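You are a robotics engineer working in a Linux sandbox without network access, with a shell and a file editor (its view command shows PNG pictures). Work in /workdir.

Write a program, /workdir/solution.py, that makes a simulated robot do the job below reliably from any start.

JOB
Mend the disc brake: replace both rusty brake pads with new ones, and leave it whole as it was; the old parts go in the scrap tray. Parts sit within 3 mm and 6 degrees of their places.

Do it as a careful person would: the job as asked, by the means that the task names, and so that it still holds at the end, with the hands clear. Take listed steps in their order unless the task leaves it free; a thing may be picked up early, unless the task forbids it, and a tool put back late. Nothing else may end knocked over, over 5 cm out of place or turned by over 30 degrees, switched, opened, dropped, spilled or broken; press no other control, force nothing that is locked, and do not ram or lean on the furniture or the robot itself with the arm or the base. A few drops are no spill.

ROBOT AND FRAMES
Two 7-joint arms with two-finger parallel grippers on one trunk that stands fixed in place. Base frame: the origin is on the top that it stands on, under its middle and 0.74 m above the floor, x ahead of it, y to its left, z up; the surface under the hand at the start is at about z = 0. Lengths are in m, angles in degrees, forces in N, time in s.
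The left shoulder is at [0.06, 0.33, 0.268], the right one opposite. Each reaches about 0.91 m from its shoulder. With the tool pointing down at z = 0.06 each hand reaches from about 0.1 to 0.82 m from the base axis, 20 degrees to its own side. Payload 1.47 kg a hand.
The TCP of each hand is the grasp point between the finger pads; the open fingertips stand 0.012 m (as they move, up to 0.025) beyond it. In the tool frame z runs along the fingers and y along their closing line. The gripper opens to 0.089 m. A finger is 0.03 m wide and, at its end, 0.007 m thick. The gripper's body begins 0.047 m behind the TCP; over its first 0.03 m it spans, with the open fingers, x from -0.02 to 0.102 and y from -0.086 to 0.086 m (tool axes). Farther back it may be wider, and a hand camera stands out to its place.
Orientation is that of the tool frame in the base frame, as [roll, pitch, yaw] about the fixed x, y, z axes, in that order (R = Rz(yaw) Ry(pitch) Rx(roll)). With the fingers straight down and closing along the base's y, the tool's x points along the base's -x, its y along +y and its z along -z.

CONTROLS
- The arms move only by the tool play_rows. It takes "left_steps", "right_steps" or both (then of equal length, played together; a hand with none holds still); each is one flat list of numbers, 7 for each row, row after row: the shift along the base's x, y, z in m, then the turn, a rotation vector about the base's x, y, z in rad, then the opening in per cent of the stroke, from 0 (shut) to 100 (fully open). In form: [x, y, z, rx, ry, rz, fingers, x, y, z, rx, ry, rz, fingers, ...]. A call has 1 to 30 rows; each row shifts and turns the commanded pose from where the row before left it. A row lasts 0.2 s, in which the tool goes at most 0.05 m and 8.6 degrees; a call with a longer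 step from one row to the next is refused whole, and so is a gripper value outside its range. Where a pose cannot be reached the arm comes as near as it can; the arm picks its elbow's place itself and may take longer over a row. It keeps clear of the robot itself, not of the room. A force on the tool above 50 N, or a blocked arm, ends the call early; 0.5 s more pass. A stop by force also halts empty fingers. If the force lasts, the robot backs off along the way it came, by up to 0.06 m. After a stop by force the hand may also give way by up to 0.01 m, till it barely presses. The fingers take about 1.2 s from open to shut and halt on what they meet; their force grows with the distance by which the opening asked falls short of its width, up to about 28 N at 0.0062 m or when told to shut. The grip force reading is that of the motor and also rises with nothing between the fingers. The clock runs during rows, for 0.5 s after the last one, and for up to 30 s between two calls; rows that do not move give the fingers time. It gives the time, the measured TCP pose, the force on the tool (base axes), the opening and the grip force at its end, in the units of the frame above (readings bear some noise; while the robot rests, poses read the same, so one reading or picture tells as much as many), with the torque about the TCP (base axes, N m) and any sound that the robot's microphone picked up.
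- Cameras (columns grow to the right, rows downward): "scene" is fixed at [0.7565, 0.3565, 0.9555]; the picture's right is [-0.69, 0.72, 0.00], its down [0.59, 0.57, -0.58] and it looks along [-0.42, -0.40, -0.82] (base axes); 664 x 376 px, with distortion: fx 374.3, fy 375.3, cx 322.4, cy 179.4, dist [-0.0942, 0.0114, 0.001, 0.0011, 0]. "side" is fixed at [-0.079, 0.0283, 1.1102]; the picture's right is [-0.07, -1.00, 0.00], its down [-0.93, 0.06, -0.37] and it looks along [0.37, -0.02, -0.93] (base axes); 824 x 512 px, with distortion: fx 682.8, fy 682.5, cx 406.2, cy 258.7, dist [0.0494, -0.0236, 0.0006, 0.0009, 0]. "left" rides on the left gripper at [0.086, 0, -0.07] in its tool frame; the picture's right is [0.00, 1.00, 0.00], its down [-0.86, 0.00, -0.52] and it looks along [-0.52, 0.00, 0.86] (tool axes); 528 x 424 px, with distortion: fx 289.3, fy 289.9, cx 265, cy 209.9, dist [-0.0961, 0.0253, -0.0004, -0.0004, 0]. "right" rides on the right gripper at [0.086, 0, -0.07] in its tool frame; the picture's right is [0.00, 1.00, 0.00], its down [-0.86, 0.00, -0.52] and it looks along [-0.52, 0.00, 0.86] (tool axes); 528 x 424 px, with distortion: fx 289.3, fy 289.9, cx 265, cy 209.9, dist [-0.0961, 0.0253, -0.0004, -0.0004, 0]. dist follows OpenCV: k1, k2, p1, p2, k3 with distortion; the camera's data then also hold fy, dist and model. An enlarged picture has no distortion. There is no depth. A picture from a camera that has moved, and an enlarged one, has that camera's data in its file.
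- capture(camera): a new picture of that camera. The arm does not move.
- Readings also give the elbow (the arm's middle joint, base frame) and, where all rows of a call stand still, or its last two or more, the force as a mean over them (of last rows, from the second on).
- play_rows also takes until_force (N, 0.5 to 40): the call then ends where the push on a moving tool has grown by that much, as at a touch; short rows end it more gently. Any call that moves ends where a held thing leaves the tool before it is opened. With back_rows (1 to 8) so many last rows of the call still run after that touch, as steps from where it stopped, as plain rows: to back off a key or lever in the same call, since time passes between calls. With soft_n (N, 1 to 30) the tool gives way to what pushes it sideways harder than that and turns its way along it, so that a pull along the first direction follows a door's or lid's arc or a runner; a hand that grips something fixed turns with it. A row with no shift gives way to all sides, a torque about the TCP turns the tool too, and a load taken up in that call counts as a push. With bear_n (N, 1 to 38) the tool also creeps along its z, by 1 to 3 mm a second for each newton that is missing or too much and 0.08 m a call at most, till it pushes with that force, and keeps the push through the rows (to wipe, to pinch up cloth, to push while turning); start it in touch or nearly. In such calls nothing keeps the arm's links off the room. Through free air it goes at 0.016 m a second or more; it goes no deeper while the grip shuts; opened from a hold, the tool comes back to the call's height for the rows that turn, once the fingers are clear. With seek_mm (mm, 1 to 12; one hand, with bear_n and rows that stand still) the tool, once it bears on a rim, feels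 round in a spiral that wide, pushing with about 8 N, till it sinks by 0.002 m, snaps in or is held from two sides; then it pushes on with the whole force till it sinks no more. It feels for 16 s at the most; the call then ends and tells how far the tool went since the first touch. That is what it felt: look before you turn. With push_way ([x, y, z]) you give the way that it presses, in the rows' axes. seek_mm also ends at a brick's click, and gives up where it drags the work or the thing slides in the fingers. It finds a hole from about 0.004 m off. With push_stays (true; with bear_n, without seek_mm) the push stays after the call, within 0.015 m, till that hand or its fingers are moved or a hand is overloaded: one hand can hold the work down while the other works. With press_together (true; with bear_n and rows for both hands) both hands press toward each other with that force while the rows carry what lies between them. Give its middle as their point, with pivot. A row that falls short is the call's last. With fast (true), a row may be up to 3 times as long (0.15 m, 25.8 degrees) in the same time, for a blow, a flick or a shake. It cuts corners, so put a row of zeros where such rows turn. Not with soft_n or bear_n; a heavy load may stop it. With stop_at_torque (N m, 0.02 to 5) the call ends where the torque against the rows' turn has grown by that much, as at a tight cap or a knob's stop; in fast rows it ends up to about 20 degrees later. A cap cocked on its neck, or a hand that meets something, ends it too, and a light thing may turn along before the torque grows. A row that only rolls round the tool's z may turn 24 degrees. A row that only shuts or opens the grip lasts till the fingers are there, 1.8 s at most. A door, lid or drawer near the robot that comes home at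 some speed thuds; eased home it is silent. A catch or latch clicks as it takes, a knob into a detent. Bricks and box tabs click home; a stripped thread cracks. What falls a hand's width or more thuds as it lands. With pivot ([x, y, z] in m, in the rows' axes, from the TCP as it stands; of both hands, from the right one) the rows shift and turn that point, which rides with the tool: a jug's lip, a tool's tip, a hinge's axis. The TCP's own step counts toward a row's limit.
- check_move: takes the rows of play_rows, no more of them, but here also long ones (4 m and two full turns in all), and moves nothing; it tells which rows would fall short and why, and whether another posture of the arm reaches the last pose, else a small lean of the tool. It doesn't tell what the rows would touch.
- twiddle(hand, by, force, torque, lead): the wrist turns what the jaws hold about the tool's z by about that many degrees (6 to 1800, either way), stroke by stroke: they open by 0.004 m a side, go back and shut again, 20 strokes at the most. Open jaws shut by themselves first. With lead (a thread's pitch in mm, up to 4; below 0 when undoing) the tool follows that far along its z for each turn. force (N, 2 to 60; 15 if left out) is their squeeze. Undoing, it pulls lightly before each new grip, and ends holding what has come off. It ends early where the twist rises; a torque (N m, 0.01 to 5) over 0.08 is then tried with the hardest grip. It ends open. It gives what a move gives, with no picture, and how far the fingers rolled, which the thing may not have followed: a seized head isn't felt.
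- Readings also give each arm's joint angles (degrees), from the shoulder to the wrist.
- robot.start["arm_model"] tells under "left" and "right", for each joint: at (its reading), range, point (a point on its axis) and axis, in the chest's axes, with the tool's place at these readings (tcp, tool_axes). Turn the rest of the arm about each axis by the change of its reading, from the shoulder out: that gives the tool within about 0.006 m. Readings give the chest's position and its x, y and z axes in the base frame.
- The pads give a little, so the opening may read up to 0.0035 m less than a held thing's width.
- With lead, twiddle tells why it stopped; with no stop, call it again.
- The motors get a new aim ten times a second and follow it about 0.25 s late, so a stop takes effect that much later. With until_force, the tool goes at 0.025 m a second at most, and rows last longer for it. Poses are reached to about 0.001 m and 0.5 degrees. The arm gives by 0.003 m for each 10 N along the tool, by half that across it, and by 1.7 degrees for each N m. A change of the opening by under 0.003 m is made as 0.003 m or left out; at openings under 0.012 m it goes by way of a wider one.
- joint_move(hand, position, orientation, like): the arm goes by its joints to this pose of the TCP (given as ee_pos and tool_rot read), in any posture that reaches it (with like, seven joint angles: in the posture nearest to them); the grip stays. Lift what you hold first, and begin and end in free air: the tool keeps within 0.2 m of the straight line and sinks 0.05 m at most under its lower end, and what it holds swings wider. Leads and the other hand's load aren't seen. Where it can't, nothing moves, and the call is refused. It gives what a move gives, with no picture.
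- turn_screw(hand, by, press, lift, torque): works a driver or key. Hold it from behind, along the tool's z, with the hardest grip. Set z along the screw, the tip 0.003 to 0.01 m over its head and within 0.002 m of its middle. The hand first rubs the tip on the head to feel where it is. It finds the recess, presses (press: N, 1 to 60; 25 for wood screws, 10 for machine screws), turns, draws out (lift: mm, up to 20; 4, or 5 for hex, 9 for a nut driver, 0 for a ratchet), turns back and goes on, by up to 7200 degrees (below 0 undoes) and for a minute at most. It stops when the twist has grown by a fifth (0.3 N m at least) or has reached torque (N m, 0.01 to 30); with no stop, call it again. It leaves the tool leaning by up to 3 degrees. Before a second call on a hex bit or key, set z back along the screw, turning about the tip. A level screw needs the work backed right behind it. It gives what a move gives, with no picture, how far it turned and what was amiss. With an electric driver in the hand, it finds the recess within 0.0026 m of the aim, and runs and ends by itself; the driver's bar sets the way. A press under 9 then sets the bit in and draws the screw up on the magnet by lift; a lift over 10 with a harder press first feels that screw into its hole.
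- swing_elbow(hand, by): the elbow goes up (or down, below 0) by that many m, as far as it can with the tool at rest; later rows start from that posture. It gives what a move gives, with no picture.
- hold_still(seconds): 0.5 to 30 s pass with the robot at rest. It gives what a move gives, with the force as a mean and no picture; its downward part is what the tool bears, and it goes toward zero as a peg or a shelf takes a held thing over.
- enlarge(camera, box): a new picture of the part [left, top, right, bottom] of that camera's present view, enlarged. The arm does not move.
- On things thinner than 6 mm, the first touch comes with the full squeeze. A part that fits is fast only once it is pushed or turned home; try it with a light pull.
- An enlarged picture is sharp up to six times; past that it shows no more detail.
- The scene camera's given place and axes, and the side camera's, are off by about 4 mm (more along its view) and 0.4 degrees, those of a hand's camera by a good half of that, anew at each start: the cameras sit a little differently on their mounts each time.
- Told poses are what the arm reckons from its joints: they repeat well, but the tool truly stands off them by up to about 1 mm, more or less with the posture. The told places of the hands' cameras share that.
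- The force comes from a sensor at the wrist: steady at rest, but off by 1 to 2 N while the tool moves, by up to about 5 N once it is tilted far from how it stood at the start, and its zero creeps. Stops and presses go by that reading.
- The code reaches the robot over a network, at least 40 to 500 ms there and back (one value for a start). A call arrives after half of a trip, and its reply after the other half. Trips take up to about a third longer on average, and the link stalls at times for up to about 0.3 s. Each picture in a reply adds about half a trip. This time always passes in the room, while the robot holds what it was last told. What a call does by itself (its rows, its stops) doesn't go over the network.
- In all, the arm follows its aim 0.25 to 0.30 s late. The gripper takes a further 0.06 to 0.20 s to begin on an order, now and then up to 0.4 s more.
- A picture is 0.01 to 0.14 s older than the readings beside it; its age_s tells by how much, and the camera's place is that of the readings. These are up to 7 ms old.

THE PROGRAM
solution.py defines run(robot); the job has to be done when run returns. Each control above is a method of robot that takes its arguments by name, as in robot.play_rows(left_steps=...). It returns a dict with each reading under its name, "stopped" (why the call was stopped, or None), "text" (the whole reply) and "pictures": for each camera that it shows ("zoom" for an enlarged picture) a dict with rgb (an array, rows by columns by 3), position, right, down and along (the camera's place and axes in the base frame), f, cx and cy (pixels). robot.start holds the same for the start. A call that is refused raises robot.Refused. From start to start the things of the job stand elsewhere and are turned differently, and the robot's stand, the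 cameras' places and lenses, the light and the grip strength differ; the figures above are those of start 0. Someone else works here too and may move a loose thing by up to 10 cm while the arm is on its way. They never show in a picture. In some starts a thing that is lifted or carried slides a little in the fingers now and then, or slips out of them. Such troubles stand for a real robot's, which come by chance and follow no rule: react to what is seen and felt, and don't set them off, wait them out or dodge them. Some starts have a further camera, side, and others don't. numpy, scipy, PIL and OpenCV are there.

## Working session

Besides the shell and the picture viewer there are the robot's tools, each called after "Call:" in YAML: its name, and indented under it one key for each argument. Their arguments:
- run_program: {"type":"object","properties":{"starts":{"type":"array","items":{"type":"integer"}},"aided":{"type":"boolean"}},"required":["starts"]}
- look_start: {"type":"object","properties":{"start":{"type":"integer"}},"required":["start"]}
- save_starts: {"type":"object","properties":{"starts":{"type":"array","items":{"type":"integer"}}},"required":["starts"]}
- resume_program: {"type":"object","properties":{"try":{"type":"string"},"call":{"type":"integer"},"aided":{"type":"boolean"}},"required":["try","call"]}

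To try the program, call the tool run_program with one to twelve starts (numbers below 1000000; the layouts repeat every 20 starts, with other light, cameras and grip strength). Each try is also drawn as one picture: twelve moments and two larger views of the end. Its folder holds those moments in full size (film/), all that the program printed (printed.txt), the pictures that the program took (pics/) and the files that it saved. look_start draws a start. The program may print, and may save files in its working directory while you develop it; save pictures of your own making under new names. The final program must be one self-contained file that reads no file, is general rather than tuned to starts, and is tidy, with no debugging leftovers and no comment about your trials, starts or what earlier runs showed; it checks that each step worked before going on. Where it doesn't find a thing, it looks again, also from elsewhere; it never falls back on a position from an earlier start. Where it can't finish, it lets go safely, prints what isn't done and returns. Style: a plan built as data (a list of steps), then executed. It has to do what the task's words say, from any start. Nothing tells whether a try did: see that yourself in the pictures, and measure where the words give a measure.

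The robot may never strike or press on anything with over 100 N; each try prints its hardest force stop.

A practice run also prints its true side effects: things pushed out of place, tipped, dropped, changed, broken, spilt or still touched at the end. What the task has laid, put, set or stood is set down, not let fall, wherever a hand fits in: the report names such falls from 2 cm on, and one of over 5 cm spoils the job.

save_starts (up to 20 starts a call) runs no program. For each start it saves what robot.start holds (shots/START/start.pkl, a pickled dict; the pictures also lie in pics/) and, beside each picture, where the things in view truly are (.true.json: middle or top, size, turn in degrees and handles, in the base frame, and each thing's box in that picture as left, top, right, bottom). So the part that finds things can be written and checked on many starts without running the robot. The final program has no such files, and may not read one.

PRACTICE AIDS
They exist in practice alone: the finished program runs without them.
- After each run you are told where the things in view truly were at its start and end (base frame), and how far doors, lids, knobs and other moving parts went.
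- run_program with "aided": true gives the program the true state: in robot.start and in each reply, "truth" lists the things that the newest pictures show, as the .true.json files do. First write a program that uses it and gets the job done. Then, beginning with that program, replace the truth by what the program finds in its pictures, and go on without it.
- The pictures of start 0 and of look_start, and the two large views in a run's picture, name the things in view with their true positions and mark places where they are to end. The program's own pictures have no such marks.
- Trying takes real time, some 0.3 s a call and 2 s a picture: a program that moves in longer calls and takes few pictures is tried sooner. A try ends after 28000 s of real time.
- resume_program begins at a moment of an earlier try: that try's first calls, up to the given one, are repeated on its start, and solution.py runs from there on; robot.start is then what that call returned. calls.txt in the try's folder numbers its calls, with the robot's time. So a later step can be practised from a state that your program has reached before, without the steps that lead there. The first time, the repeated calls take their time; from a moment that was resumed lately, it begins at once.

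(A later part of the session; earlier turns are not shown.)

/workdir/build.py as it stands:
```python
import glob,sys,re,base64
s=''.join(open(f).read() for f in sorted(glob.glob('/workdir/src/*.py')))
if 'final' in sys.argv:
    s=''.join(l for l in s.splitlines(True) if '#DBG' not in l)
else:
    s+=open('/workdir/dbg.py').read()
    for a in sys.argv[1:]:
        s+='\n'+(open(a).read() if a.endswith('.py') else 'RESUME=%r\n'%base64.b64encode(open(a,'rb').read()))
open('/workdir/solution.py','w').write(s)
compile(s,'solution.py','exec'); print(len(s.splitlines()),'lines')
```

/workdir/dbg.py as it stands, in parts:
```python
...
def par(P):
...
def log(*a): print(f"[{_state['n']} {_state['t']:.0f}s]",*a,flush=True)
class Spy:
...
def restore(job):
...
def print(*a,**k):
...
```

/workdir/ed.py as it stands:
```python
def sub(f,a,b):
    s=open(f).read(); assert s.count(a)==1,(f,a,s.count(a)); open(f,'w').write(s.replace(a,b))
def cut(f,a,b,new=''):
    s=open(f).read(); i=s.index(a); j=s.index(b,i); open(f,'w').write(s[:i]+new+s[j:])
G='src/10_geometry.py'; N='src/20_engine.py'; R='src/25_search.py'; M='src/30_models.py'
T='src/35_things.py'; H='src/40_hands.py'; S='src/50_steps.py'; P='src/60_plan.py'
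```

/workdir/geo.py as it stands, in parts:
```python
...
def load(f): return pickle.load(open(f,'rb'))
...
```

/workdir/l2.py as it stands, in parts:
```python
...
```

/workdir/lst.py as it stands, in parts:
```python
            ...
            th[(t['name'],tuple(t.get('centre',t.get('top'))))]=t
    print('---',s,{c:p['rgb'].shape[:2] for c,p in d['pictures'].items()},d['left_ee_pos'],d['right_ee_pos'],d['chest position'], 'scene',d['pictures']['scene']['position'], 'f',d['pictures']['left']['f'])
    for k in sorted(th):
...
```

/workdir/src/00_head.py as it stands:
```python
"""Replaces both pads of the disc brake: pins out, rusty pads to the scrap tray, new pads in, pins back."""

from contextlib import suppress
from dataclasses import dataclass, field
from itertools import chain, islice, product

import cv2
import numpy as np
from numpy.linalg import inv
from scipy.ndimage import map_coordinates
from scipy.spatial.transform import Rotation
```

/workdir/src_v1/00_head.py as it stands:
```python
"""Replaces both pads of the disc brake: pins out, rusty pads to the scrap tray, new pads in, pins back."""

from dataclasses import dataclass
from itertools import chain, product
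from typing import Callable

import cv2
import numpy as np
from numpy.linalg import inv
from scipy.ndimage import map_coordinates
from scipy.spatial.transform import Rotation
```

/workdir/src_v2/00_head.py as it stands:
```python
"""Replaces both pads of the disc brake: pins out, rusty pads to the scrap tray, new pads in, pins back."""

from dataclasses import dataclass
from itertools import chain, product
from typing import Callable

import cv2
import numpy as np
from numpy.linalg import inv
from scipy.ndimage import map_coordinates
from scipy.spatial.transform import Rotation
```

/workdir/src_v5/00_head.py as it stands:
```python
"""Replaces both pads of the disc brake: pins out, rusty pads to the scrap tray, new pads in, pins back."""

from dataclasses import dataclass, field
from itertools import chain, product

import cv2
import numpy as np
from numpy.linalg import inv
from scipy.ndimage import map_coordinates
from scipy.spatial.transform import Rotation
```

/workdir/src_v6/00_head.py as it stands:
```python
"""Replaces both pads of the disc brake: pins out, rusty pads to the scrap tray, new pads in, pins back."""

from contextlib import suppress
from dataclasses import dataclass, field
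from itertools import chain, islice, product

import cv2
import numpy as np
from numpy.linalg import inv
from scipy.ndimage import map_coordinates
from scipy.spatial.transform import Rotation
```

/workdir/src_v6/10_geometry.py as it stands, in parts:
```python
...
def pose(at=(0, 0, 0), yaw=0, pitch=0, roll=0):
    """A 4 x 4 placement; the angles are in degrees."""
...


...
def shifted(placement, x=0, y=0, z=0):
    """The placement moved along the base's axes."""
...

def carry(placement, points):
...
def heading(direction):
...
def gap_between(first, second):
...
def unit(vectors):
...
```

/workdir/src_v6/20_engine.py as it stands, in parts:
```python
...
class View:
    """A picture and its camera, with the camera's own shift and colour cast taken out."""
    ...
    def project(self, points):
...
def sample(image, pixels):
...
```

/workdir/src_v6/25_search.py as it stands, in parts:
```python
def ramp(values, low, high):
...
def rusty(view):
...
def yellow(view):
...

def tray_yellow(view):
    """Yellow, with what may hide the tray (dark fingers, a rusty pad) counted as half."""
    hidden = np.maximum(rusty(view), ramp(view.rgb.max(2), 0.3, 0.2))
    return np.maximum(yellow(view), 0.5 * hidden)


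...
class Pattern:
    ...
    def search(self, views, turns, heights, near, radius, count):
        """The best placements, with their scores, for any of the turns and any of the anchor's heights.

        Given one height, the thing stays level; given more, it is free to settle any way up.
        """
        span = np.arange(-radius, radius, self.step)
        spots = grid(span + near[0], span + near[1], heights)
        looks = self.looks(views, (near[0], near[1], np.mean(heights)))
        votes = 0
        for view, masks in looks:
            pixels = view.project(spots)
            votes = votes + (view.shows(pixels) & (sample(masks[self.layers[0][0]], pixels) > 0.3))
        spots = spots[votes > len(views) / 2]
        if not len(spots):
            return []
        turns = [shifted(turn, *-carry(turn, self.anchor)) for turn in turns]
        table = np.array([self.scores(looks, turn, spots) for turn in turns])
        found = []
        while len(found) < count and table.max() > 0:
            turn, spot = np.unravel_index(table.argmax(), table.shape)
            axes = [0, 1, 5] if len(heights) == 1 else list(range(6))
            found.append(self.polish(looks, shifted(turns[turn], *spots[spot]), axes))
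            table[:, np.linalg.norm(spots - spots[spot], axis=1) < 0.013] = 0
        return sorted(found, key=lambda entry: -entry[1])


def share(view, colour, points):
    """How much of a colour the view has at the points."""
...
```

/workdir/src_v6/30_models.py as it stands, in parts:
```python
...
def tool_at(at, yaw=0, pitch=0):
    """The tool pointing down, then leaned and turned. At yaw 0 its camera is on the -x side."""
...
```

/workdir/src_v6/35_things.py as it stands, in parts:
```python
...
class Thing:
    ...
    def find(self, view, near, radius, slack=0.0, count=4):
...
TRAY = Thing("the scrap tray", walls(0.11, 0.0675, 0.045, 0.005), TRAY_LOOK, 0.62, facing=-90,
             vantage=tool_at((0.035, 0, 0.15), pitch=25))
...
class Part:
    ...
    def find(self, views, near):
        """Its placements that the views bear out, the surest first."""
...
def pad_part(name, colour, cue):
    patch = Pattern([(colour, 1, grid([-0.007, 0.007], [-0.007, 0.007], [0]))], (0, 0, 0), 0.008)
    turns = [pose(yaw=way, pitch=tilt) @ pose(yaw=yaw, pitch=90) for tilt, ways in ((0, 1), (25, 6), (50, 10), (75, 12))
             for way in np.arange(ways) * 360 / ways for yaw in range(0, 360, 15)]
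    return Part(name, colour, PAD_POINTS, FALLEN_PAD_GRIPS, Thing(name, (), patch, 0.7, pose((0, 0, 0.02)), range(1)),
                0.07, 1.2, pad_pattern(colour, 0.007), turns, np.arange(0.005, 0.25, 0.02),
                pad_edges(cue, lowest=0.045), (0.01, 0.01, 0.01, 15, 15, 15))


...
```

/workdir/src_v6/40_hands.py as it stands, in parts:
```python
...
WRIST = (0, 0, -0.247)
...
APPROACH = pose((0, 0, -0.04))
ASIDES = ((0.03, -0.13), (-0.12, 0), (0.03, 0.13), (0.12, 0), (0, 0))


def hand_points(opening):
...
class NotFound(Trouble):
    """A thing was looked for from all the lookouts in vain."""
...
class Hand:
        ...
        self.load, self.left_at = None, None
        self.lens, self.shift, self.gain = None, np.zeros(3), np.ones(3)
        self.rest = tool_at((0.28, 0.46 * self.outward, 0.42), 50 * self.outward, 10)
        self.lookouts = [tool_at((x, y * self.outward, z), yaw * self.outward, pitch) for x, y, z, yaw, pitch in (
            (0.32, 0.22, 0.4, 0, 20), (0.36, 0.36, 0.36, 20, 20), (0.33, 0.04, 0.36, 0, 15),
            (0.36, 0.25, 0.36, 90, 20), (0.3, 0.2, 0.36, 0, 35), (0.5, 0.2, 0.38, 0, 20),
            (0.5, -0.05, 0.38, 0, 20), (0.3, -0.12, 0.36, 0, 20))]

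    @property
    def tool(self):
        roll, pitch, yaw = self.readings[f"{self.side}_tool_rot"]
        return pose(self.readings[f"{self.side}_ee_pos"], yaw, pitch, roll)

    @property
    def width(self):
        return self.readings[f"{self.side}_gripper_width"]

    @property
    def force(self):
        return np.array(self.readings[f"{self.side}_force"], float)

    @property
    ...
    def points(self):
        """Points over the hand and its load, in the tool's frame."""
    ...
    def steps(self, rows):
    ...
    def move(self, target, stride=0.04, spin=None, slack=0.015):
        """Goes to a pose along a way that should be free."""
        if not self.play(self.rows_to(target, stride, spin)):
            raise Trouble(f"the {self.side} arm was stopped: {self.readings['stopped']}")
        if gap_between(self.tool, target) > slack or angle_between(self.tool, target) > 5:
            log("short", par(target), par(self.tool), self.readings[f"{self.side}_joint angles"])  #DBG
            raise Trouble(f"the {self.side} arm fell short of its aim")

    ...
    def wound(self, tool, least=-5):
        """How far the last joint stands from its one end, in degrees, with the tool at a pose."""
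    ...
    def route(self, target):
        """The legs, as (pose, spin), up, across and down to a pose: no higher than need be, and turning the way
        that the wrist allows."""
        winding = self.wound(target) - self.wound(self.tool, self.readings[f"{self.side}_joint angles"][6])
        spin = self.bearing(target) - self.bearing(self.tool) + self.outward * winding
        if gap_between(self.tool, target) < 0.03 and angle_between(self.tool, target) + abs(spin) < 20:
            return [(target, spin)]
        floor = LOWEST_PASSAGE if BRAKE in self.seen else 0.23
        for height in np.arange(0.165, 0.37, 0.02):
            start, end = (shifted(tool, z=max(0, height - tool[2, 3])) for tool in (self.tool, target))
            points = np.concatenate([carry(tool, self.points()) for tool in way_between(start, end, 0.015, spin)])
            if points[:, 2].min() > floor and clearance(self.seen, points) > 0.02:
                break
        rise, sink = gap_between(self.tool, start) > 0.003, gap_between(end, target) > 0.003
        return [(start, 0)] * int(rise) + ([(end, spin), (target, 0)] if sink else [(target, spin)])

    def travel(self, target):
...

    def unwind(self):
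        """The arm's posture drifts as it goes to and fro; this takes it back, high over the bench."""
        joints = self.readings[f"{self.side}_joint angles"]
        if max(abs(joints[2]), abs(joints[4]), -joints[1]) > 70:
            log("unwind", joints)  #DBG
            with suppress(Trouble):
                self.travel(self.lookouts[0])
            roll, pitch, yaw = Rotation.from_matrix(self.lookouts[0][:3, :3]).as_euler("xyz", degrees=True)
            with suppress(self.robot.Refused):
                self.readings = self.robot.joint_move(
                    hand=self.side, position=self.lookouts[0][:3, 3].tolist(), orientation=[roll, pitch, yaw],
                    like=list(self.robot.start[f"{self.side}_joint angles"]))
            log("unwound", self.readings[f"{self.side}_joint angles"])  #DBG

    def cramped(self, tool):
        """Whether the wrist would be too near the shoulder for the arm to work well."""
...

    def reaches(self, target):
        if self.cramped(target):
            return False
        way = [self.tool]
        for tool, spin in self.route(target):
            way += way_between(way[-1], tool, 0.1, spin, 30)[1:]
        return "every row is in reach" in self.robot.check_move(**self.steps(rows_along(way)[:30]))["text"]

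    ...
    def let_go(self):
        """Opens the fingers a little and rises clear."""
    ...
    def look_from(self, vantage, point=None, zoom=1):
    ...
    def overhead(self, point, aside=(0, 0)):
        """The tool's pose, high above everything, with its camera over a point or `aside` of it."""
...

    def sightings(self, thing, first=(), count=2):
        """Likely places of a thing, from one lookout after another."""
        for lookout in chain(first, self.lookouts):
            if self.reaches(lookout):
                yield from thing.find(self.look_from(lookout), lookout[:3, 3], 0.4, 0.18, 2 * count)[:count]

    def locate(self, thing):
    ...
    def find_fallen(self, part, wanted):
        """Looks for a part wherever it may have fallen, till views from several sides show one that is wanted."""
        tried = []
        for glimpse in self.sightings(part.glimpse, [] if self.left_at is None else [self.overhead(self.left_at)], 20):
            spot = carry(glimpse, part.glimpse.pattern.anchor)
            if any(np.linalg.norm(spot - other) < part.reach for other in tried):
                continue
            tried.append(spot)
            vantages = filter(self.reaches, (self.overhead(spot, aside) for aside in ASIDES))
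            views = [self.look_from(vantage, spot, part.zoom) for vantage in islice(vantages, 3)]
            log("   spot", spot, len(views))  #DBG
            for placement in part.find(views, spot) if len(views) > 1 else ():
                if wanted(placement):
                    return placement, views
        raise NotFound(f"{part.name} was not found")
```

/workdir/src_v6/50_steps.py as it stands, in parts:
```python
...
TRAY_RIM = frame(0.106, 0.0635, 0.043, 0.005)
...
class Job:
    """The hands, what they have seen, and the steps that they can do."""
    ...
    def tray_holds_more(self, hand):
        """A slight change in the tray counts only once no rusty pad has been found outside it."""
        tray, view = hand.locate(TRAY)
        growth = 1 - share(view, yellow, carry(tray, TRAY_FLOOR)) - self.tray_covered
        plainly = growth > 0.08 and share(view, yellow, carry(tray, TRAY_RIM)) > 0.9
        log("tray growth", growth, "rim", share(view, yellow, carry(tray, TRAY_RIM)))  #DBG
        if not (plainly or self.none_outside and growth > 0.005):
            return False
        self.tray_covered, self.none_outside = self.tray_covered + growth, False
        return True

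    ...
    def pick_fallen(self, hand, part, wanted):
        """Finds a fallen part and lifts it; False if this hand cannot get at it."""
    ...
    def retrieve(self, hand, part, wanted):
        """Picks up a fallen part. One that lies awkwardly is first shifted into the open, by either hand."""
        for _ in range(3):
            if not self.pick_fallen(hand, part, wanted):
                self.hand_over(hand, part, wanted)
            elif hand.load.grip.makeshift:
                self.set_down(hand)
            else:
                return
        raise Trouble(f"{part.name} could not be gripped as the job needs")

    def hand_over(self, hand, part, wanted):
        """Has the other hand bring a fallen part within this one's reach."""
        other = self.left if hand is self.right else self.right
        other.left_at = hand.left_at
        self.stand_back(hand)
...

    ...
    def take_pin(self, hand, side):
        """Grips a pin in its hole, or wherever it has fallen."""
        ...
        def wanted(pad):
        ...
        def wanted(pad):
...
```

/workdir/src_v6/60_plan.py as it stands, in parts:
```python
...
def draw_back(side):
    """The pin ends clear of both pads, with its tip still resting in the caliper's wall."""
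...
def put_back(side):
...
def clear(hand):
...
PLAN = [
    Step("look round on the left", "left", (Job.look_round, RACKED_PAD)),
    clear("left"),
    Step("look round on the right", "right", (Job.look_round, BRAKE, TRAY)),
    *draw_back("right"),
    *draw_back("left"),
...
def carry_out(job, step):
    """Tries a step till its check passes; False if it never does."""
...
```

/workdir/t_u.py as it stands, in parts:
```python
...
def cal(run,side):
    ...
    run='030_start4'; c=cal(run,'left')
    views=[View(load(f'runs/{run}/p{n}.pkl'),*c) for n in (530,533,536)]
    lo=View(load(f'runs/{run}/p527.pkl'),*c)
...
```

View /workdir/v/a.png

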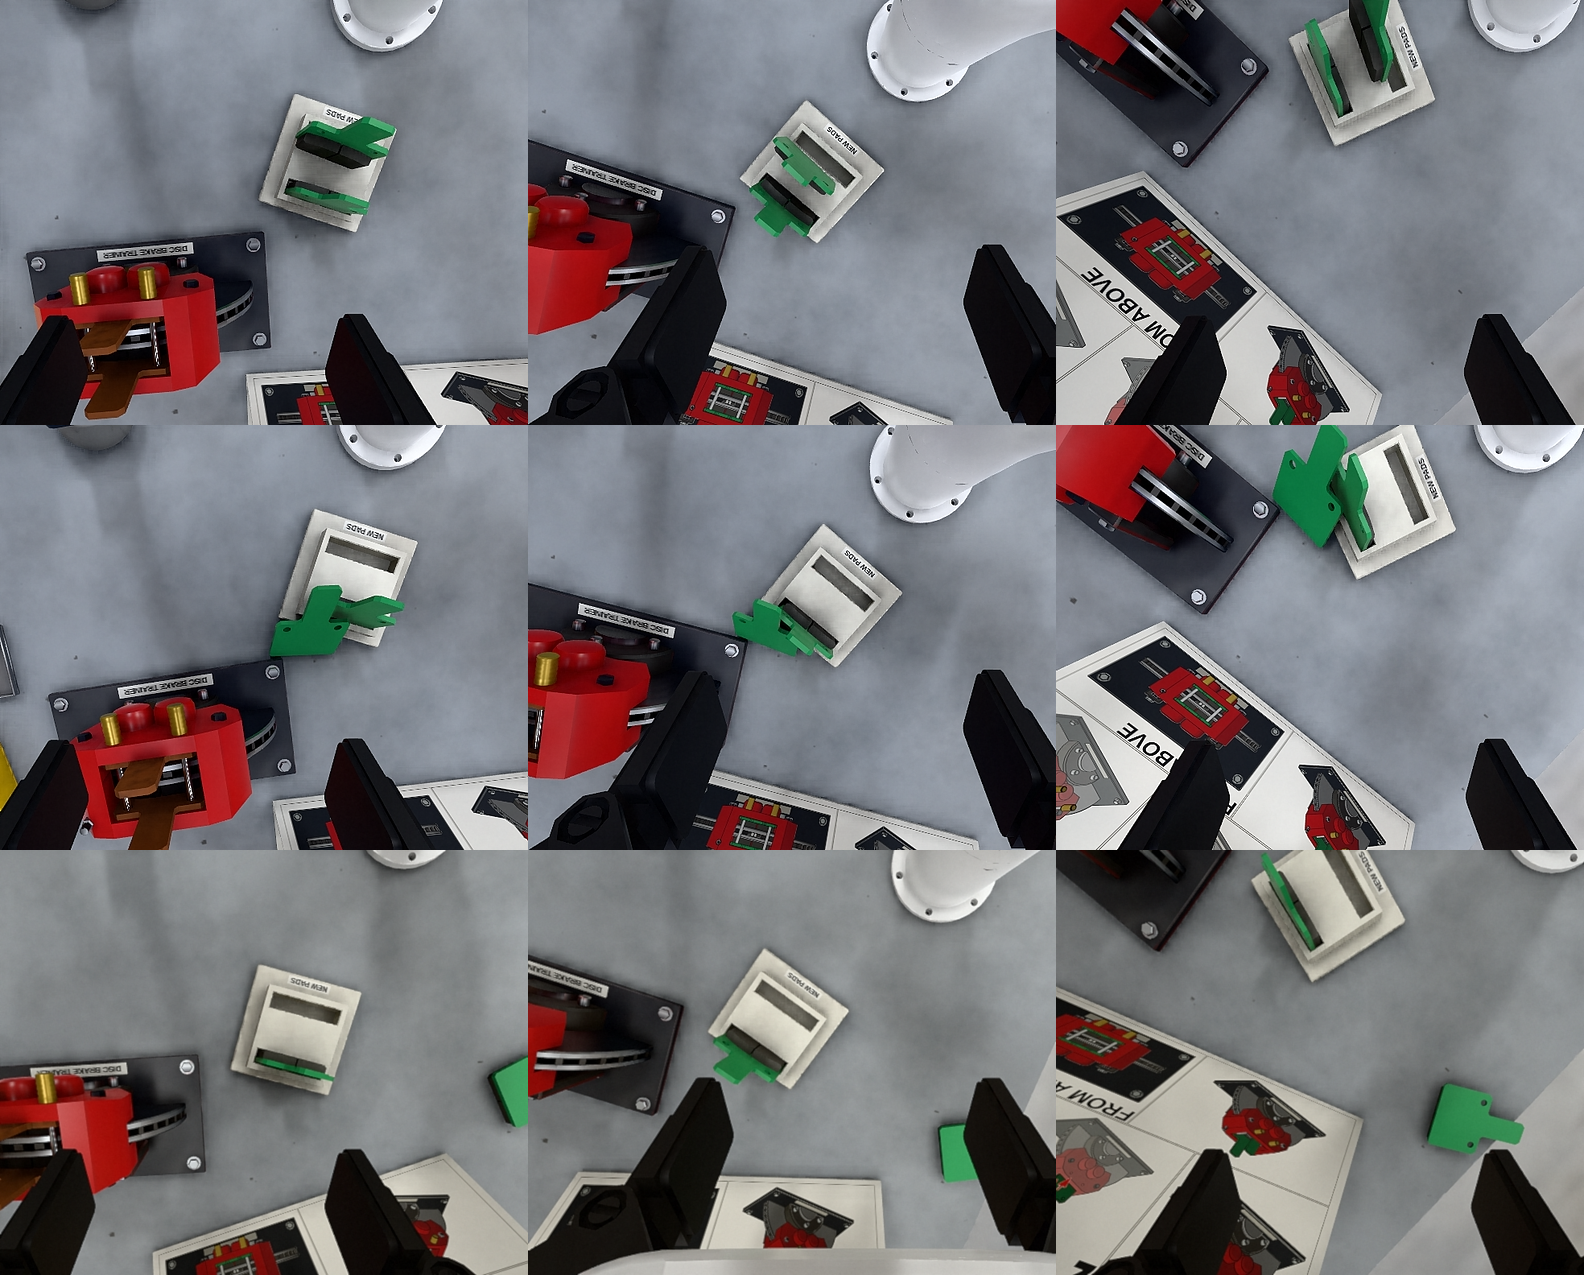

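```bash
cd /workdir && cat > /tmp/e.py <<'E'
from ed import *
sub(T,'''             for way in np.arange(ways) * 360 / ways for yaw in range(0, 360, 15)]
''','''             for way in np.arange(ways) * 360 / ways for yaw in range(0, 360, 15)]
    turns += [pose(yaw=yaw, pitch=pitch) for yaw, pitch in product(range(0, 180, 10), (0, 12, -12))]
''')
sub(T,'''        found = []
        for placement, support, _ in fits:
            middles = [carry(other, self.pattern.anchor) for other in (placement, *found)]
            if support > 0.65 and all(np.linalg.norm(middle - middles[0]) > 0.03 for middle in middles[1:]):
                found.append(placement)
''','''        found, spine = [], np.linspace(self.pattern.anchor, self.points.mean(0), 4)
        for placement, support, _ in fits:
            apart = all(cdist(carry(placement, spine), carry(other, spine)).min() > 0.025 for other in found)
            if support > 0.65 and apart:
                found.append(placement)
''')
sub('src/00_head.py','from scipy.spatial.transform','from scipy.spatial.distance import cdist\nfrom scipy.spatial.transform')
sub(S,'''growth > 0.08 and share(view, yellow, carry(tray, TRAY_RIM)) > 0.9''','''growth > 0.08 and share(view, rusty, carry(tray, TRAY_RIM)) < 0.015''')
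sub(S,'''"rim", share(view, yellow, carry(tray, TRAY_RIM)))''','''"rim", share(view, rusty, carry(tray, TRAY_RIM)))''')
sub(H,'''    @property
    def held(self):''','''    @property
    def joints(self):
        return self.readings[f"{self.side}_joint angles"]

    @property
    def held(self):''')
sub(H,'''            log("short", par(target), par(self.tool), self.readings[f"{self.side}_joint angles"])  #DBG
''','''            log("short", par(target), par(self.tool), self.joints)  #DBG
            if self.joints[3] < 15:
                self.bend_elbow()
''')
sub(H,'''self.wound(self.tool, self.readings[f"{self.side}_joint angles"][6])''','''self.wound(self.tool, self.joints[6])''')
cut(H,'    def unwind(self):','    def reaches(self','''    def move_by_joints(self, target, like):
        angles = Rotation.from_matrix(target[:3, :3]).as_euler("xyz", degrees=True)
        with suppress(self.robot.Refused):
            self.readings = self.robot.joint_move(hand=self.side, position=target[:3, 3].tolist(),
                                                  orientation=angles.tolist(), like=list(like))
        log("by joints", par(self.tool), self.joints)  #DBG

    def bend_elbow(self):
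        """Rows cannot bring an arm back that is stretched straight."""
        back = 0.06 * unit((self.shoulder - carry(self.tool, WRIST))[:2])
        self.move_by_joints(shifted(self.tool, *back, 0.01), np.add(self.joints, (0, -25, 0, 50, 0, -20, 0)).tolist())

    def unwind(self):
        """The arm's posture drifts as it goes to and fro; this takes it back, high over the bench."""
        if max(abs(self.joints[2]), abs(self.joints[4]), -self.joints[1]) > 70:
            log("unwind", self.joints)  #DBG
            with suppress(Trouble):
                self.travel(self.lookouts[0])
            self.move_by_joints(self.lookouts[0], self.robot.start[f"{self.side}_joint angles"])

    def awkward(self, tool):
        """Whether the wrist would be too near the shoulder, or too far from it, for the arm to work well."""
        offset = carry(tool, WRIST) - self.shoulder
        return np.linalg.norm(offset[:2]) < 0.16 or not 0.22 < np.linalg.norm(offset) < 0.69

''')
sub(H,'if self.cramped(target):','if self.awkward(target):')
E
python3 /tmp/e.py; ls runs/030_start5/state* | tail -50 | head -8; python3 - <<'E'
from t_u import *
for s,ns in ((1,(179,331)),(2,(172,278)),(3,(181,284)),(4,(179,351)),(7,(172,318))):
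    run=f'030_start{s}'; c=cal(run,'right')
    for n in ns:
        v=View(load(f'runs/{run}/p{n}.pkl'),*c); tr=TRAY.find(v,load(f'runs/{run}/p{n}.pkl')['state']['right_ee_pos'],0.1)[0]
        print(s,n,share(v,rusty,carry(tr,TRAY_RIM)))
E
```

```text
runs/030_start5/state000.pkl
runs/030_start5/state004.pkl
runs/030_start5/state005.pkl
runs/030_start5/state009.pkl
runs/030_start5/state037.pkl
runs/030_start5/state063.pkl
runs/030_start5/state080.pkl
runs/030_start5/state106.pkl
1 179 0.043559466
1 331 0.032153647
2 172 0.0030072937
2 278 0.002544344
3 181 0.0056586666
3 284 0.0014878322
4 179 0.03388377
4 351 0.02676829
7 172 0.007188222
7 318 0.005905584
```

```bash
cd /workdir && python3 - <<'E'
from t_u import *
for s,ns in ((1,(179,331)),(2,(172,278)),(3,(181,284)),(4,(179,351)),(7,(172,318))):
    run=f'030_start{s}'; c=cal(run,'right')
    for n in ns:
        v=View(load(f'runs/{run}/p{n}.pkl'),*c); tr=TRAY.find(v,load(f'runs/{run}/p{n}.pkl')['state']['right_ee_pos'],0.1)[0]
        dark=lambda v: ramp(v.rgb.max(2),0.3,0.2)
        px=v.project(carry(tr,TRAY_RIM)); b=sample(v.rgb.max(2),px); r=sample(rusty(v),px)
        pad=rusty(v)>0.9
        print(s,n,share(v,lambda v:np.maximum(yellow(v),dark(v)),carry(tr,TRAY_RIM)), b[r>0.2].round(2), np.percentile(v.rgb.max(2)[100:280,220:310][pad[100:280,220:310]],[5,50]), share(v,lambda v:rusty(v)*(1-dark(v)),carry(tr,TRAY_RIM)))
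E
```

```text
1 179 0.99782485 [0.12 0.11 0.12 0.12 0.09 0.07 0.09 0.09 0.09 0.09 0.09 0.09] [0.3787 0.4695] 8.530382e-06
1 331 0.9997297 [0.1  0.11 0.06 0.09 0.08 0.08 0.06] [0.2575 0.3938] 3.8668345e-06
2 172 0.99850714 [0.08] [0.3338 0.3998] 0.0
2 278 0.9999103 [] [0.2329 0.3493] 0.0
3 181 0.99961215 [0.08 0.2 ] [0.4052 0.4569] 0.00010113177
3 284 0.99999547 [] [0.2582 0.3933] 0.0
4 179 0.9976738 [0.06 0.08 0.12 0.11 0.08 0.06 0.1  0.07 0.11 0.07] [0.4174 0.535 ] 0.0
4 351 0.99804986 [0.08 0.1  0.09 0.1  0.09 0.06 0.06 0.08] [0.2694 0.4629] 0.0
7 172 0.999776 [0.11 0.11 0.06] [0.3648 0.4095] 0.0
7 318 0.9999835 [0.11 0.09] [0.2606 0.3983] 0.0
```

```bash
cd /workdir && cat > /tmp/e.py <<'E'
from ed import *
sub(R,'''def tray_yellow(view):
    """Yellow, with what may hide the tray (dark fingers, a rusty pad) counted as half."""
    hidden = np.maximum(rusty(view), ramp(view.rgb.max(2), 0.3, 0.2))
    return np.maximum(yellow(view), 0.5 * hidden)
''','''def dark(view):
    return ramp(view.rgb.max(2), 0.3, 0.2)


def tray_yellow(view):
    """Yellow, with what may hide the tray (dark fingers, a rusty pad) counted as half."""
    return np.maximum(yellow(view), 0.5 * np.maximum(rusty(view), dark(view)))
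''')
cut(S,'        plainly = growth > 0.08','        if not (plainly','''        rim_bare = sum(share(view, colour, carry(tray, TRAY_RIM)) for colour in (yellow, dark))
        log("tray growth", growth, "rim", rim_bare)  #DBG
''')
sub(S,'if not (plainly or self.none_outside and growth > 0.005):','if not (growth > 0.08 and rim_bare > 0.98 or growth > 0.005 and self.none_outside):')
E
python3 /tmp/e.py; cat > x.py <<'E'
def run(robot):
    robot=Spy(robot); job=Job(robot); restore(job); hand=job.right
    hand.readings=robot.hold_still(seconds=0.5); log(hand.joints)
    for k in range(3):
        try: hand.travel(hand.rest); log('ok',hand.joints); break
        except Trouble as t: log(t)
E
python3 build.py runs/030_start5/state173.pkl x.py; ls runs/030_start5/state17* runs/030_start4/state5*
```

```text
1590 lines
runs/030_start4/state512.pkl
runs/030_start5/state173.pkl
```

Call:
resume_program:
  try: "030_start5"
  call: 236
  aided: true

```text
start 5: the program ran to its end; ended at 295 s after 4 calls; force stops 0; side effects: none; picture: runs/031_start5/film.png
truly, at the start (base frame, m): new brake pad middle [0.201, 0.245, 0.067], turned -80.0 degrees; new brake pad middle [0.266, 0.256, 0.067], turned 100.0 degrees; retaining pin middle [0.378, 0.053, 0.15], turned -90.0 degrees; retaining pin middle [0.378, -0.003, 0.15], turned -90.0 degrees; rusty brake pad middle [0.372, 0.025, 0.153], turned -90.0 degrees; rusty brake pad middle [0.408, 0.025, 0.153], turned 90.0 degrees; scrap tray inside top [0.495, -0.268, 0.004], turned -51.0 degrees; pad holder middle [0.226, 0.249, 0.014], turned -80.0 degrees
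truly, at the end (base frame, m): new brake pad middle [0.201, 0.245, 0.067], turned -80.0 degrees; new brake pad middle [0.266, 0.256, 0.067], turned 100.0 degrees; retaining pin middle [0.31, 0.052, 0.145], turned -88.0 degrees; retaining pin middle [0.31, -0.004, 0.145], turned -88.0 degrees; rusty brake pad middle [0.509, -0.288, 0.012], turned -141.0 degrees; rusty brake pad middle [0.408, 0.025, 0.153], turned 90.0 degrees; scrap tray inside top [0.495, -0.268, 0.004], turned -51.0 degrees; leaflet middle [0.552, 0.365, 0.133], turned -79.0 degrees
```

```bash
cd /workdir; cat runs/031_start5/log.txt | cut -c1-250; ls runs | tail -3
```

```text
[174 289s] [28.5, 67.5, 15.2, -3.0, 0.9, 133.5, -137.7]
[175 290s] short [ 280. -460.  420.  180.  -10.  130.] [ 525.8  -15.1  298.2 -179.8  -22.5  174.8] [28.5, 67.5, 15.2, -3.0, 0.9, 133.5, -137.7]
[176 292s] by joints [ 473.3  -44.1  307.6 -179.9  -22.5  175.1] [9.5, 23.4, 25.6, 74.8, 4.3, 101.4, -140.1]
[176 292s] the right arm fell short of its aim
[177 295s] ok [-22.0, -31.2, -7.5, 111.8, -0.1, 108.3, -157.8]
030_start5
030_start7
031_start5
```

```bash
cd /workdir && python3 build.py runs/030_start4/state512.pkl
```

```text
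1583 lines
```

Call:
resume_program:
  try: "030_start4"
  call: 512
  aided: true

```text
start 4: the program ran to its end; ended at 1098 s after 385 calls; force stops 0; side effects: none; picture: runs/032_start4/film.png
truly, at the start (base frame, m): new brake pad middle [0.361, 0.34, 0.067], turned -53.0 degrees; new brake pad middle [0.414, 0.38, 0.067], turned 127.0 degrees; retaining pin middle [0.378, 0.103, 0.15], turned -90.0 degrees; retaining pin middle [0.378, 0.047, 0.15], turned -90.0 degrees; rusty brake pad middle [0.372, 0.075, 0.153], turned -90.0 degrees; rusty brake pad middle [0.408, 0.075, 0.153], turned 90.0 degrees; scrap tray inside top [0.459, -0.257, 0.004], turned -85.0 degrees; brake fluid bottle middle [0.71, -0.245, 0.109], turned -98.0 degrees; pad holder middle [0.382, 0.356, 0.014], turned -53.0 degrees; scrap tray middle [0.459, -0.257, 0.023], turned -85.0 degrees; brake cleaner can middle [0.68, -0.395, 0.097], turned -76.0 degrees; leaflet middle [0.666, 0.417, 0.133], turned -85.0 degrees
truly, at the end (base frame, m): new brake pad middle [0.408, 0.075, 0.153], turned 90.0 degrees; new brake pad middle [0.371, 0.076, 0.153], turned -90.0 degrees; retaining pin middle [0.378, 0.103, 0.15], turned -89.0 degrees; retaining pin middle [0.378, 0.047, 0.15], turned -90.0 degrees; rusty brake pad middle [0.46, -0.281, 0.012], turned -175.0 degrees; rusty brake pad middle [0.455, -0.223, 0.026], turned 5.0 degrees; scrap tray inside top [0.459, -0.257, 0.004], turned -85.0 degrees; pad holder middle [0.382, 0.354, 0.014], turned -51.0 degrees
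fit the second new pad: a new pad was not found
fit the second new pad: a new pad was not found
Done.
```

```bash
cd /workdir && python3 l2.py 032_start4 "== fit the second" | head -120
```

```text
[512 0s] == fit the second new pad
[514 580s] there 0.0
[517 584s] spot [0.671 0.555 0.02 ] 0 T []
[529 594s] spot [0.448 0.422 0.02 ] 3 T []
[529 594s] fallen a new pad [ 399.5 458.8 97.9 -109.7 16.4 -171.6] 0.43 0.49
[535 602s] spot [0.47 0.038 0.02 ] 2 T []
[535 602s] fallen a new pad [401.8 76.4 110.6 0.7 7.7 -0. ] 0.56 0.6
[541 610s] spot [ 0.461 -0.041 0.02 ] 1 T []
[550 618s] spot [0.51 0.1 0.02] 2 T []
[550 618s] fallen a new pad [413.9 78. 95.3 1.1 -0.5 -0.7] 0.7 0.68
[561 629s] unwind [144.4, -33.3, -102.5, 69.7, -21.0, 116.5, -143.1]
[563 632s] by joints [ 319.5 219.7 400.1 -179.9 -19.9 -179.9] [86.6, -35.2, -46.1, 106.4, -10.4, 113.1, -133.7]
fit the second new pad: a new pad was not found
[590 688s] unwind [145.0, -36.0, -99.8, 68.2, -23.8, 118.2, -141.6]
[592 691s] by joints [ 319.9 219.8 400.4 -179.9 -19.7 179.8] [90.9, -37.9, -47.5, 106.3, -12.4, 113.7, -130.9]
[594 693s] == fit the second new pad
[596 694s] there 0.0
[599 697s] spot [0.671 0.556 0.02 ] 0 T []
[600 697s] unwind [81.4, -35.2, -78.9, 102.1, -16.4, 98.8, -123.9]
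[602 700s] by joints [319.8 219.4 400.1 179.9 -19.9 179.8] [86.5, -34.9, -46.1, 106.4, -10.4, 113.1, -134.1]
[608 704s] unwind [126.1, -35.4, -108.7, 78.2, -16.3, 103.3, -127.6]
[610 707s] by joints [ 320. 219.2 400.3 -180. -19.7 179.7] [82.9, -33.0, -44.5, 106.5, -9.1, 112.5, -136.4]
[615 711s] spot [0.447 0.42 0.02 ] 3 T []
[615 711s] fallen a new pad [ 400.6 455. 100.3 -114.8 14.4 -172.7] 0.43 0.47
[616 711s] unwind [89.6, -42.6, -99.0, 77.6, -23.4, 105.6, -122.3]
[618 718s] by joints [ 320.2 220.5 400.2 -179.8 -19.8 179.9] [83.2, -33.4, -44.8, 106.5, -9.2, 112.5, -136.1]
[621 720s] unwind [86.7, 14.9, -70.3, 94.5, 21.2, 101.8, -161.0]
[623 723s] by joints [ 319.9 219.6 400.3 -180. -19.9 -179.8] [84.0, -33.6, -45.1, 106.5, -9.3, 112.7, -135.4]
[625 726s] spot [0.471 0.034 0.02 ] 2 T []
[625 726s] fallen a new pad [401.2 84.6 118.1 6.4 8.7 2. ] 0.5 0.58
[631 732s] spot [ 0.461 -0.042 0.02 ] 1 T []
[638 736s] unwind [129.3, -20.0, -100.7, 95.6, -4.6, 97.4, -136.3]
[640 739s] by joints [ 320.5 219.5 400.5 -179.8 -19.9 179.9] [85.7, -34.5, -45.9, 106.3, -9.9, 112.9, -134.6]
[642 741s] spot [0.509 0.098 0.02 ] 2 T []
[642 741s] fallen a new pad [411.5 76.1 95.6 -0.1 -0.7 177.2] 0.71 0.64
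[646 745s] unwind [115.7, 50.1, -143.8, 124.8, 44.8, 108.8, -120.5]
[648 751s] by joints [ 320.4 219.5 400.6 -179.9 -20.1 -180. ] [56.7, -23.3, -29.5, 106.5, -1.0, 111.5, -149.2]
[659 760s] spot [ 0.396 -0.014 0.02 ] 2 T []
[659 760s] fallen a new pad [ 415.5 77.3 96. -0.6 1. -179.6] 0.71 0.71
[671 771s] spot [0.493 0.187 0.02 ] 3 T []
[671 771s] fallen a new pad [413.6 77.5 95. -0.4 0.4 180. ] 0.7 0.41
fit the second new pad: a new pad was not found
[701 826s] == fit the second new pad
[703 827s] there 0.0
[706 830s] spot [0.671 0.555 0.02 ] 0 T []
[707 830s] unwind [55.9, -0.9, -74.4, 102.6, 9.7, 96.8, -150.9]
[709 833s] by joints [ 319.9 219.6 400.2 179.8 -20. -179.8] [67.7, -26.4, -36.5, 106.6, -4.0, 111.6, -144.4]
[720 843s] spot [0.446 0.42 0.02 ] 3 T []
[720 843s] fallen a new pad [415.5 389.5 27. 0.6 0. 15.3] 0.85 0.49
[721 843s] grip 4 0.028 False [ 415.9 388.6 128. -179.4 0. 15.3] 0.077
[737 874s] pad in hand [ 0.8 1.8 1.2 0.5 -0. 0.1] [368.5 78.2 192.8 0.4 -0.6 0.1] tool [ -0.7 -0.7 100. -179.3 -0.3 179.7] 0.868
[744 883s] STOP r12 touch [([0.367, 0.075, 0.196], [0.5, -0.3, -2.8], 0.028)]
[745 884s] pad down [-0.9 0.4 -0.8 -0. 0.2 -0. ] [ 0.6 -1.6 -2.9]
[747 887s] unwind [145.0, 36.7, -118.1, 127.8, 33.8, 74.3, -169.0]
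[750 893s] by joints [ 319.6 220.4 399.9 -179.7 -20. -179.9] [56.6, -23.7, -29.4, 106.9, -1.0, 111.2, -149.1]
[752 895s] == clear the left hand
[753 899s] == start the left pin
[755 903s] pin in hole 0.068 out 0.068 [-67.8 -1. -11.9 0. -6.9 0.4] 0.734
[766 917s] pin in hand [-0.3 -0.7 -1. -0. -0.3 0.3] [257.2 100.2 136.8 0. -7. 0.7] 1.0
[768 920s] pushed to 0.046 [-4.8 0.6 -0.5]
[775 932s] worked 8 out 0.027 mm/stroke [5.2 2.6] [-9.6 2.5 -0.4]
[780 938s] pin in hole 0.03 out 0.029 [-29.5 -0.9 -0.1 0. 0. 1.5] 0.765
[780 938s] == advance the left pin
[782 939s] pin in hole 0.029 out 0.029 [-29.5 -0.7 -0.1 0. 0. 0.9] 0.828
[806 974s] worked 15 out 0.004 mm/stroke [1.4 2.2 2.2 2.6 1.5] [-12.8 -0.7 0.4]
[812 980s] pin in hole 0.008 out 0.008 [-8.5 -0.9 -0.1 0. 0. 0.5] 1.0
[812 980s] == press the left pin home
[814 982s] pin in hole 0.008 out 0.008 [-8.6 -0.9 -0.1 0. 0. 1. ] 1.0
[818 990s] pressed [-1.5 1. -0.1 0.5 1.1 -0.9] [-27.1 -6.6 8.6]
[823 996s] pin in hole -0.000 out -0.000 [ 0.9 -0.5 -0.1 0. 0. 0.2] 0.937
[823 996s] == start the right pin
[825 997s] pin in hole 0.067 out 0.067 [-66.5 0.1 -10. -0. -5.8 0.1] 0.983
[836 1011s] pin in hand [-0.6 -0.6 -1. -0. -0. 0.1] [257.9 45.4 138.2 -0.1 -6.1 0.2] 1.0
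[838 1014s] pushed to 0.045 [-5.8 -0.4 1. ]
[846 1027s] worked 9 out 0.027 mm/stroke [5.4 0.9 2.4] [-14. -1.5 1.7]
[849 1032s] unwind [-15.9, -9.5, 70.4, 123.3, 9.8, 60.0, -130.3]
[851 1036s] by joints [ 319.7 -219.4 400.3 179.8 -20.1 -179.9] [26.5, -19.7, -7.1, 106.6, 4.9, 111.7, -158.8]
[853 1039s] pin in hole 0.03 out 0.029 [-29.7 -0.1 -0.1 0. 0. -0.3] 0.968
[853 1039s] == advance the right pin
[855 1041s] pin in hole 0.03 out 0.029 [-29.9 0.1 -0.1 0. 0. -0.4] 0.968
[877 1072s] worked 13 out 0.004 mm/stroke [1.2 2.1 2.9 2.8] [-12.7 -2.4 -0.3]
[883 1078s] pin in hole 0.008 out 0.008 [-8.4 0.4 -0.1 0. 0. -0.4] 0.984
[883 1078s] == press the right pin home
[885 1079s] pin in hole 0.009 out 0.008 [-8.7 0.6 -0. 0. 0. -0.7] 1.0
[891 1089s] pressed [-1.8 0.6 0.7 0.6 1. -0.6] [-30.9 -6.8 10.2]
[896 1094s] pin in hole 0.0 out -0.000 [ 0.9 -0.6 -0.1 0. 0. 1.1] 0.968
[896 1094s] == clear the right hand
Done.
```

```bash
cd /workdir && cat > /tmp/e.py <<'E'
from ed import *
sub(H,'''ASIDES = ((0.03, -0.13), (-0.12, 0), (0.03, 0.13), (0.12, 0), (0, 0))
''','''ASIDES = ((0.03, -0.13), (-0.12, 0), (0.03, 0.13), (0.12, 0), (0, 0))
SLANTS = (20, 140, 260, 80, 320, 200)
''')
sub(H,'''    def sightings(self''','''    def aslant(self, point, turn):
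        """The tool's pose, high above everything, with its camera looking at a point from one side."""
        yaw = heading(np.subtract(point, self.shoulder)) + turn * self.outward
        return pose((point[0], point[1], 0), yaw) @ tool_at((-0.11, 0, 0.31))

    def sightings(self''')
cut(H,'''            vantages = filter(self.reaches''','''        raise NotFound(f"{part.name}''','''            for vantages in ([self.overhead(spot, aside) for aside in ASIDES],
                             [self.aslant(spot, turn) for turn in SLANTS]):
                vantages = islice(filter(self.reaches, vantages), 3)
                views = [self.look_from(vantage, spot, part.zoom) for vantage in vantages]
                log("   spot", spot, len(views))  #DBG
                for placement in part.find(views, spot) if len(views) > 1 else ():
                    if wanted(placement):
                        return placement, views
''')
sub(S,'''            if not self.pick_fallen(hand, part, wanted):
                self.hand_over(hand, part, wanted)
            elif''','''            with suppress(NotFound):
                self.pick_fallen(hand, part, wanted)
            if not hand.load:
                self.hand_over(hand, part, wanted)
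            elif''')
sub(S,'''"""Has the other hand bring a fallen part within this one's reach."""''','''"""Has the other hand look for a fallen part and bring it within this one's reach."""''')
E
python3 /tmp/e.py; python3 build.py runs/030_start4/state512.pkl; sed -i 's/^LAST=99/LAST=99/' dbg.py; echo "LAST=[s.what for s in PLAN].index('fit the second new pad')" > last.py; python3 build.py runs/030_start4/state512.pkl last.py
```

```text
1593 lines
1595 lines
```

Call:
resume_program:
  try: "030_start4"
  call: 512
  aided: true

```text
start 4: the program ran to its end; ended at 685 s after 76 calls; force stops 0; side effects: none; picture: runs/033_start4/film.png
truly, at the start (base frame, m): new brake pad middle [0.361, 0.34, 0.067], turned -53.0 degrees; new brake pad middle [0.414, 0.38, 0.067], turned 127.0 degrees; retaining pin middle [0.378, 0.103, 0.15], turned -90.0 degrees; retaining pin middle [0.378, 0.047, 0.15], turned -90.0 degrees; rusty brake pad middle [0.372, 0.075, 0.153], turned -90.0 degrees; rusty brake pad middle [0.408, 0.075, 0.153], turned 90.0 degrees; scrap tray inside top [0.459, -0.257, 0.004], turned -85.0 degrees; brake fluid bottle middle [0.71, -0.245, 0.109], turned -98.0 degrees; pad holder middle [0.382, 0.356, 0.014], turned -53.0 degrees; scrap tray middle [0.459, -0.257, 0.023], turned -85.0 degrees; brake cleaner can middle [0.68, -0.395, 0.097], turned -76.0 degrees; leaflet middle [0.666, 0.417, 0.133], turned -85.0 degrees
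truly, at the end (base frame, m): new brake pad middle [0.408, 0.075, 0.153], turned 90.0 degrees; new brake pad middle [0.372, 0.074, 0.153], turned -90.0 degrees; retaining pin middle [0.309, 0.102, 0.144], turned -88.0 degrees; retaining pin middle [0.31, 0.047, 0.145], turned -88.0 degrees; rusty brake pad middle [0.46, -0.281, 0.012], turned -175.0 degrees; rusty brake pad middle [0.455, -0.223, 0.026], turned 5.0 degrees; scrap tray inside top [0.459, -0.257, 0.004], turned -85.0 degrees; pad holder middle [0.382, 0.354, 0.014], turned -51.0 degrees; pin dish middle [0.27, -0.19, 0.006], turned -90.0 degrees
Done.
```

```bash
cd /workdir && python3 l2.py 033_start4 "== fit the second" | head -50
```

```text
[512 0s] == fit the second new pad
[514 580s] there 0.0
[517 583s] spot [0.671 0.555 0.02 ] 0 T []
[524 594s] spot [0.671 0.555 0.02 ] 2 T []
[525 594s] unwind [21.4, 58.8, -99.2, 74.2, 61.5, 105.9, 101.4]
[528 609s] by joints [ 320. 220.3 399.8 -180. -20.1 -180. ] [56.9, -23.5, -29.6, 106.7, -1.2, 111.4, -149.1]
[539 618s] spot [0.447 0.421 0.02 ] 3 T []
[539 618s] fallen a new pad [ 436.5 349.8 125.5 130.9 9.3 -149.7] 0.42 0.48
[548 632s] spot [0.447 0.421 0.02 ] 3 T []
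[548 632s] fallen a new pad [415.8 387.9 30.7 -0. -0.6 14.4] 0.72 0.73
[549 632s] grip 4 0.028 False [414.8 387.7 131.7 180. -0.6 14.4] 0.081
[567 663s] pad in hand [ 0.9 1.3 -2.8 0.1 -0.8 0.6] [368.1 77.2 189.1 0.4 -1.2 0.5] tool [ 0.7 -1.2 103.7 179.9 -0.6 179.6] 0.896
[571 667s] STOP r3 touch [([0.369, 0.075, 0.262], [-0.1, -0.3, -3.2], 0.028)]
[572 668s] pad down [ 2.1 -0.2 61.4 -0. 0.2 -0.1] [-0.3 0.4 -3.1]
[574 670s] pad in hand [-0.5 0.3 -0.1 0. 0.2 -0. ] [365.6 75.6 192.2 -0.1 -0.1 -0.1] tool [ 0.9 -1.4 103.8 179.9 -0.4 179.7] 0.917
[582 680s] STOP r12 touch [([0.367, 0.074, 0.199], [-0.3, -0.3, -2.4], 0.028)]
[583 681s] pad down [-0.5 -0.6 -1.3 -0.4 -0.1 -0. ] [-0.1 -0.5 -3. ]
Done.
```

```bash
cd /workdir && cat > /tmp/e.py <<'E'
from ed import *
sub(H,'''                yield from thing.find(self.look_from(lookout), lookout[:3, 3], 0.4, 0.18, 2 * count)[:count]
''','''                places = thing.find(self.look_from(lookout), lookout[:3, 3], 0.4, 0.18, 2 * count)[:count]
                yield from sorted(places, key=lambda place: gap_between(place, lookout))
''')
E
python3 /tmp/e.py; cat > pinloop.py <<'E'
import random as _random
def run(robot):
    robot=Spy(robot); job=Job(robot); rng=_random.Random(str(robot.start['left_ee_pos'])+SALT)
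    side=rng.choice(['left','right']); steps=draw_back(side)
    for step in PLAN[:3]+steps: carry_out(job,step)
    hand=job.right
    for k in range(CYCLES):
        try:
            job.take_pin(hand,side)
            if hand.held[2,3]>0.12 and hand.held[2,3]<0.155:
                hand.move(shifted(hand.tool,x=-rng.uniform(0.017,0.03),z=-0.003),0.003)
                if k%2: hand.move(shifted(hand.tool,x=-rng.uniform(0,0.03),y=rng.uniform(-0.08,0.08)),0.01)
            log('DROPPED',par(hand.held)); hand.let_go()
        except (Trouble,robot.Refused) as t: log('TROUBLE',t)
        log('RESULT',carry_out(job,steps[2]))
    log('RESULT back',[carry_out(job,step) for step in put_back(side)+[clear('right')]])
SALT='a'; CYCLES=3
E
python3 build.py pinloop.py
```

```text
1610 lines
```

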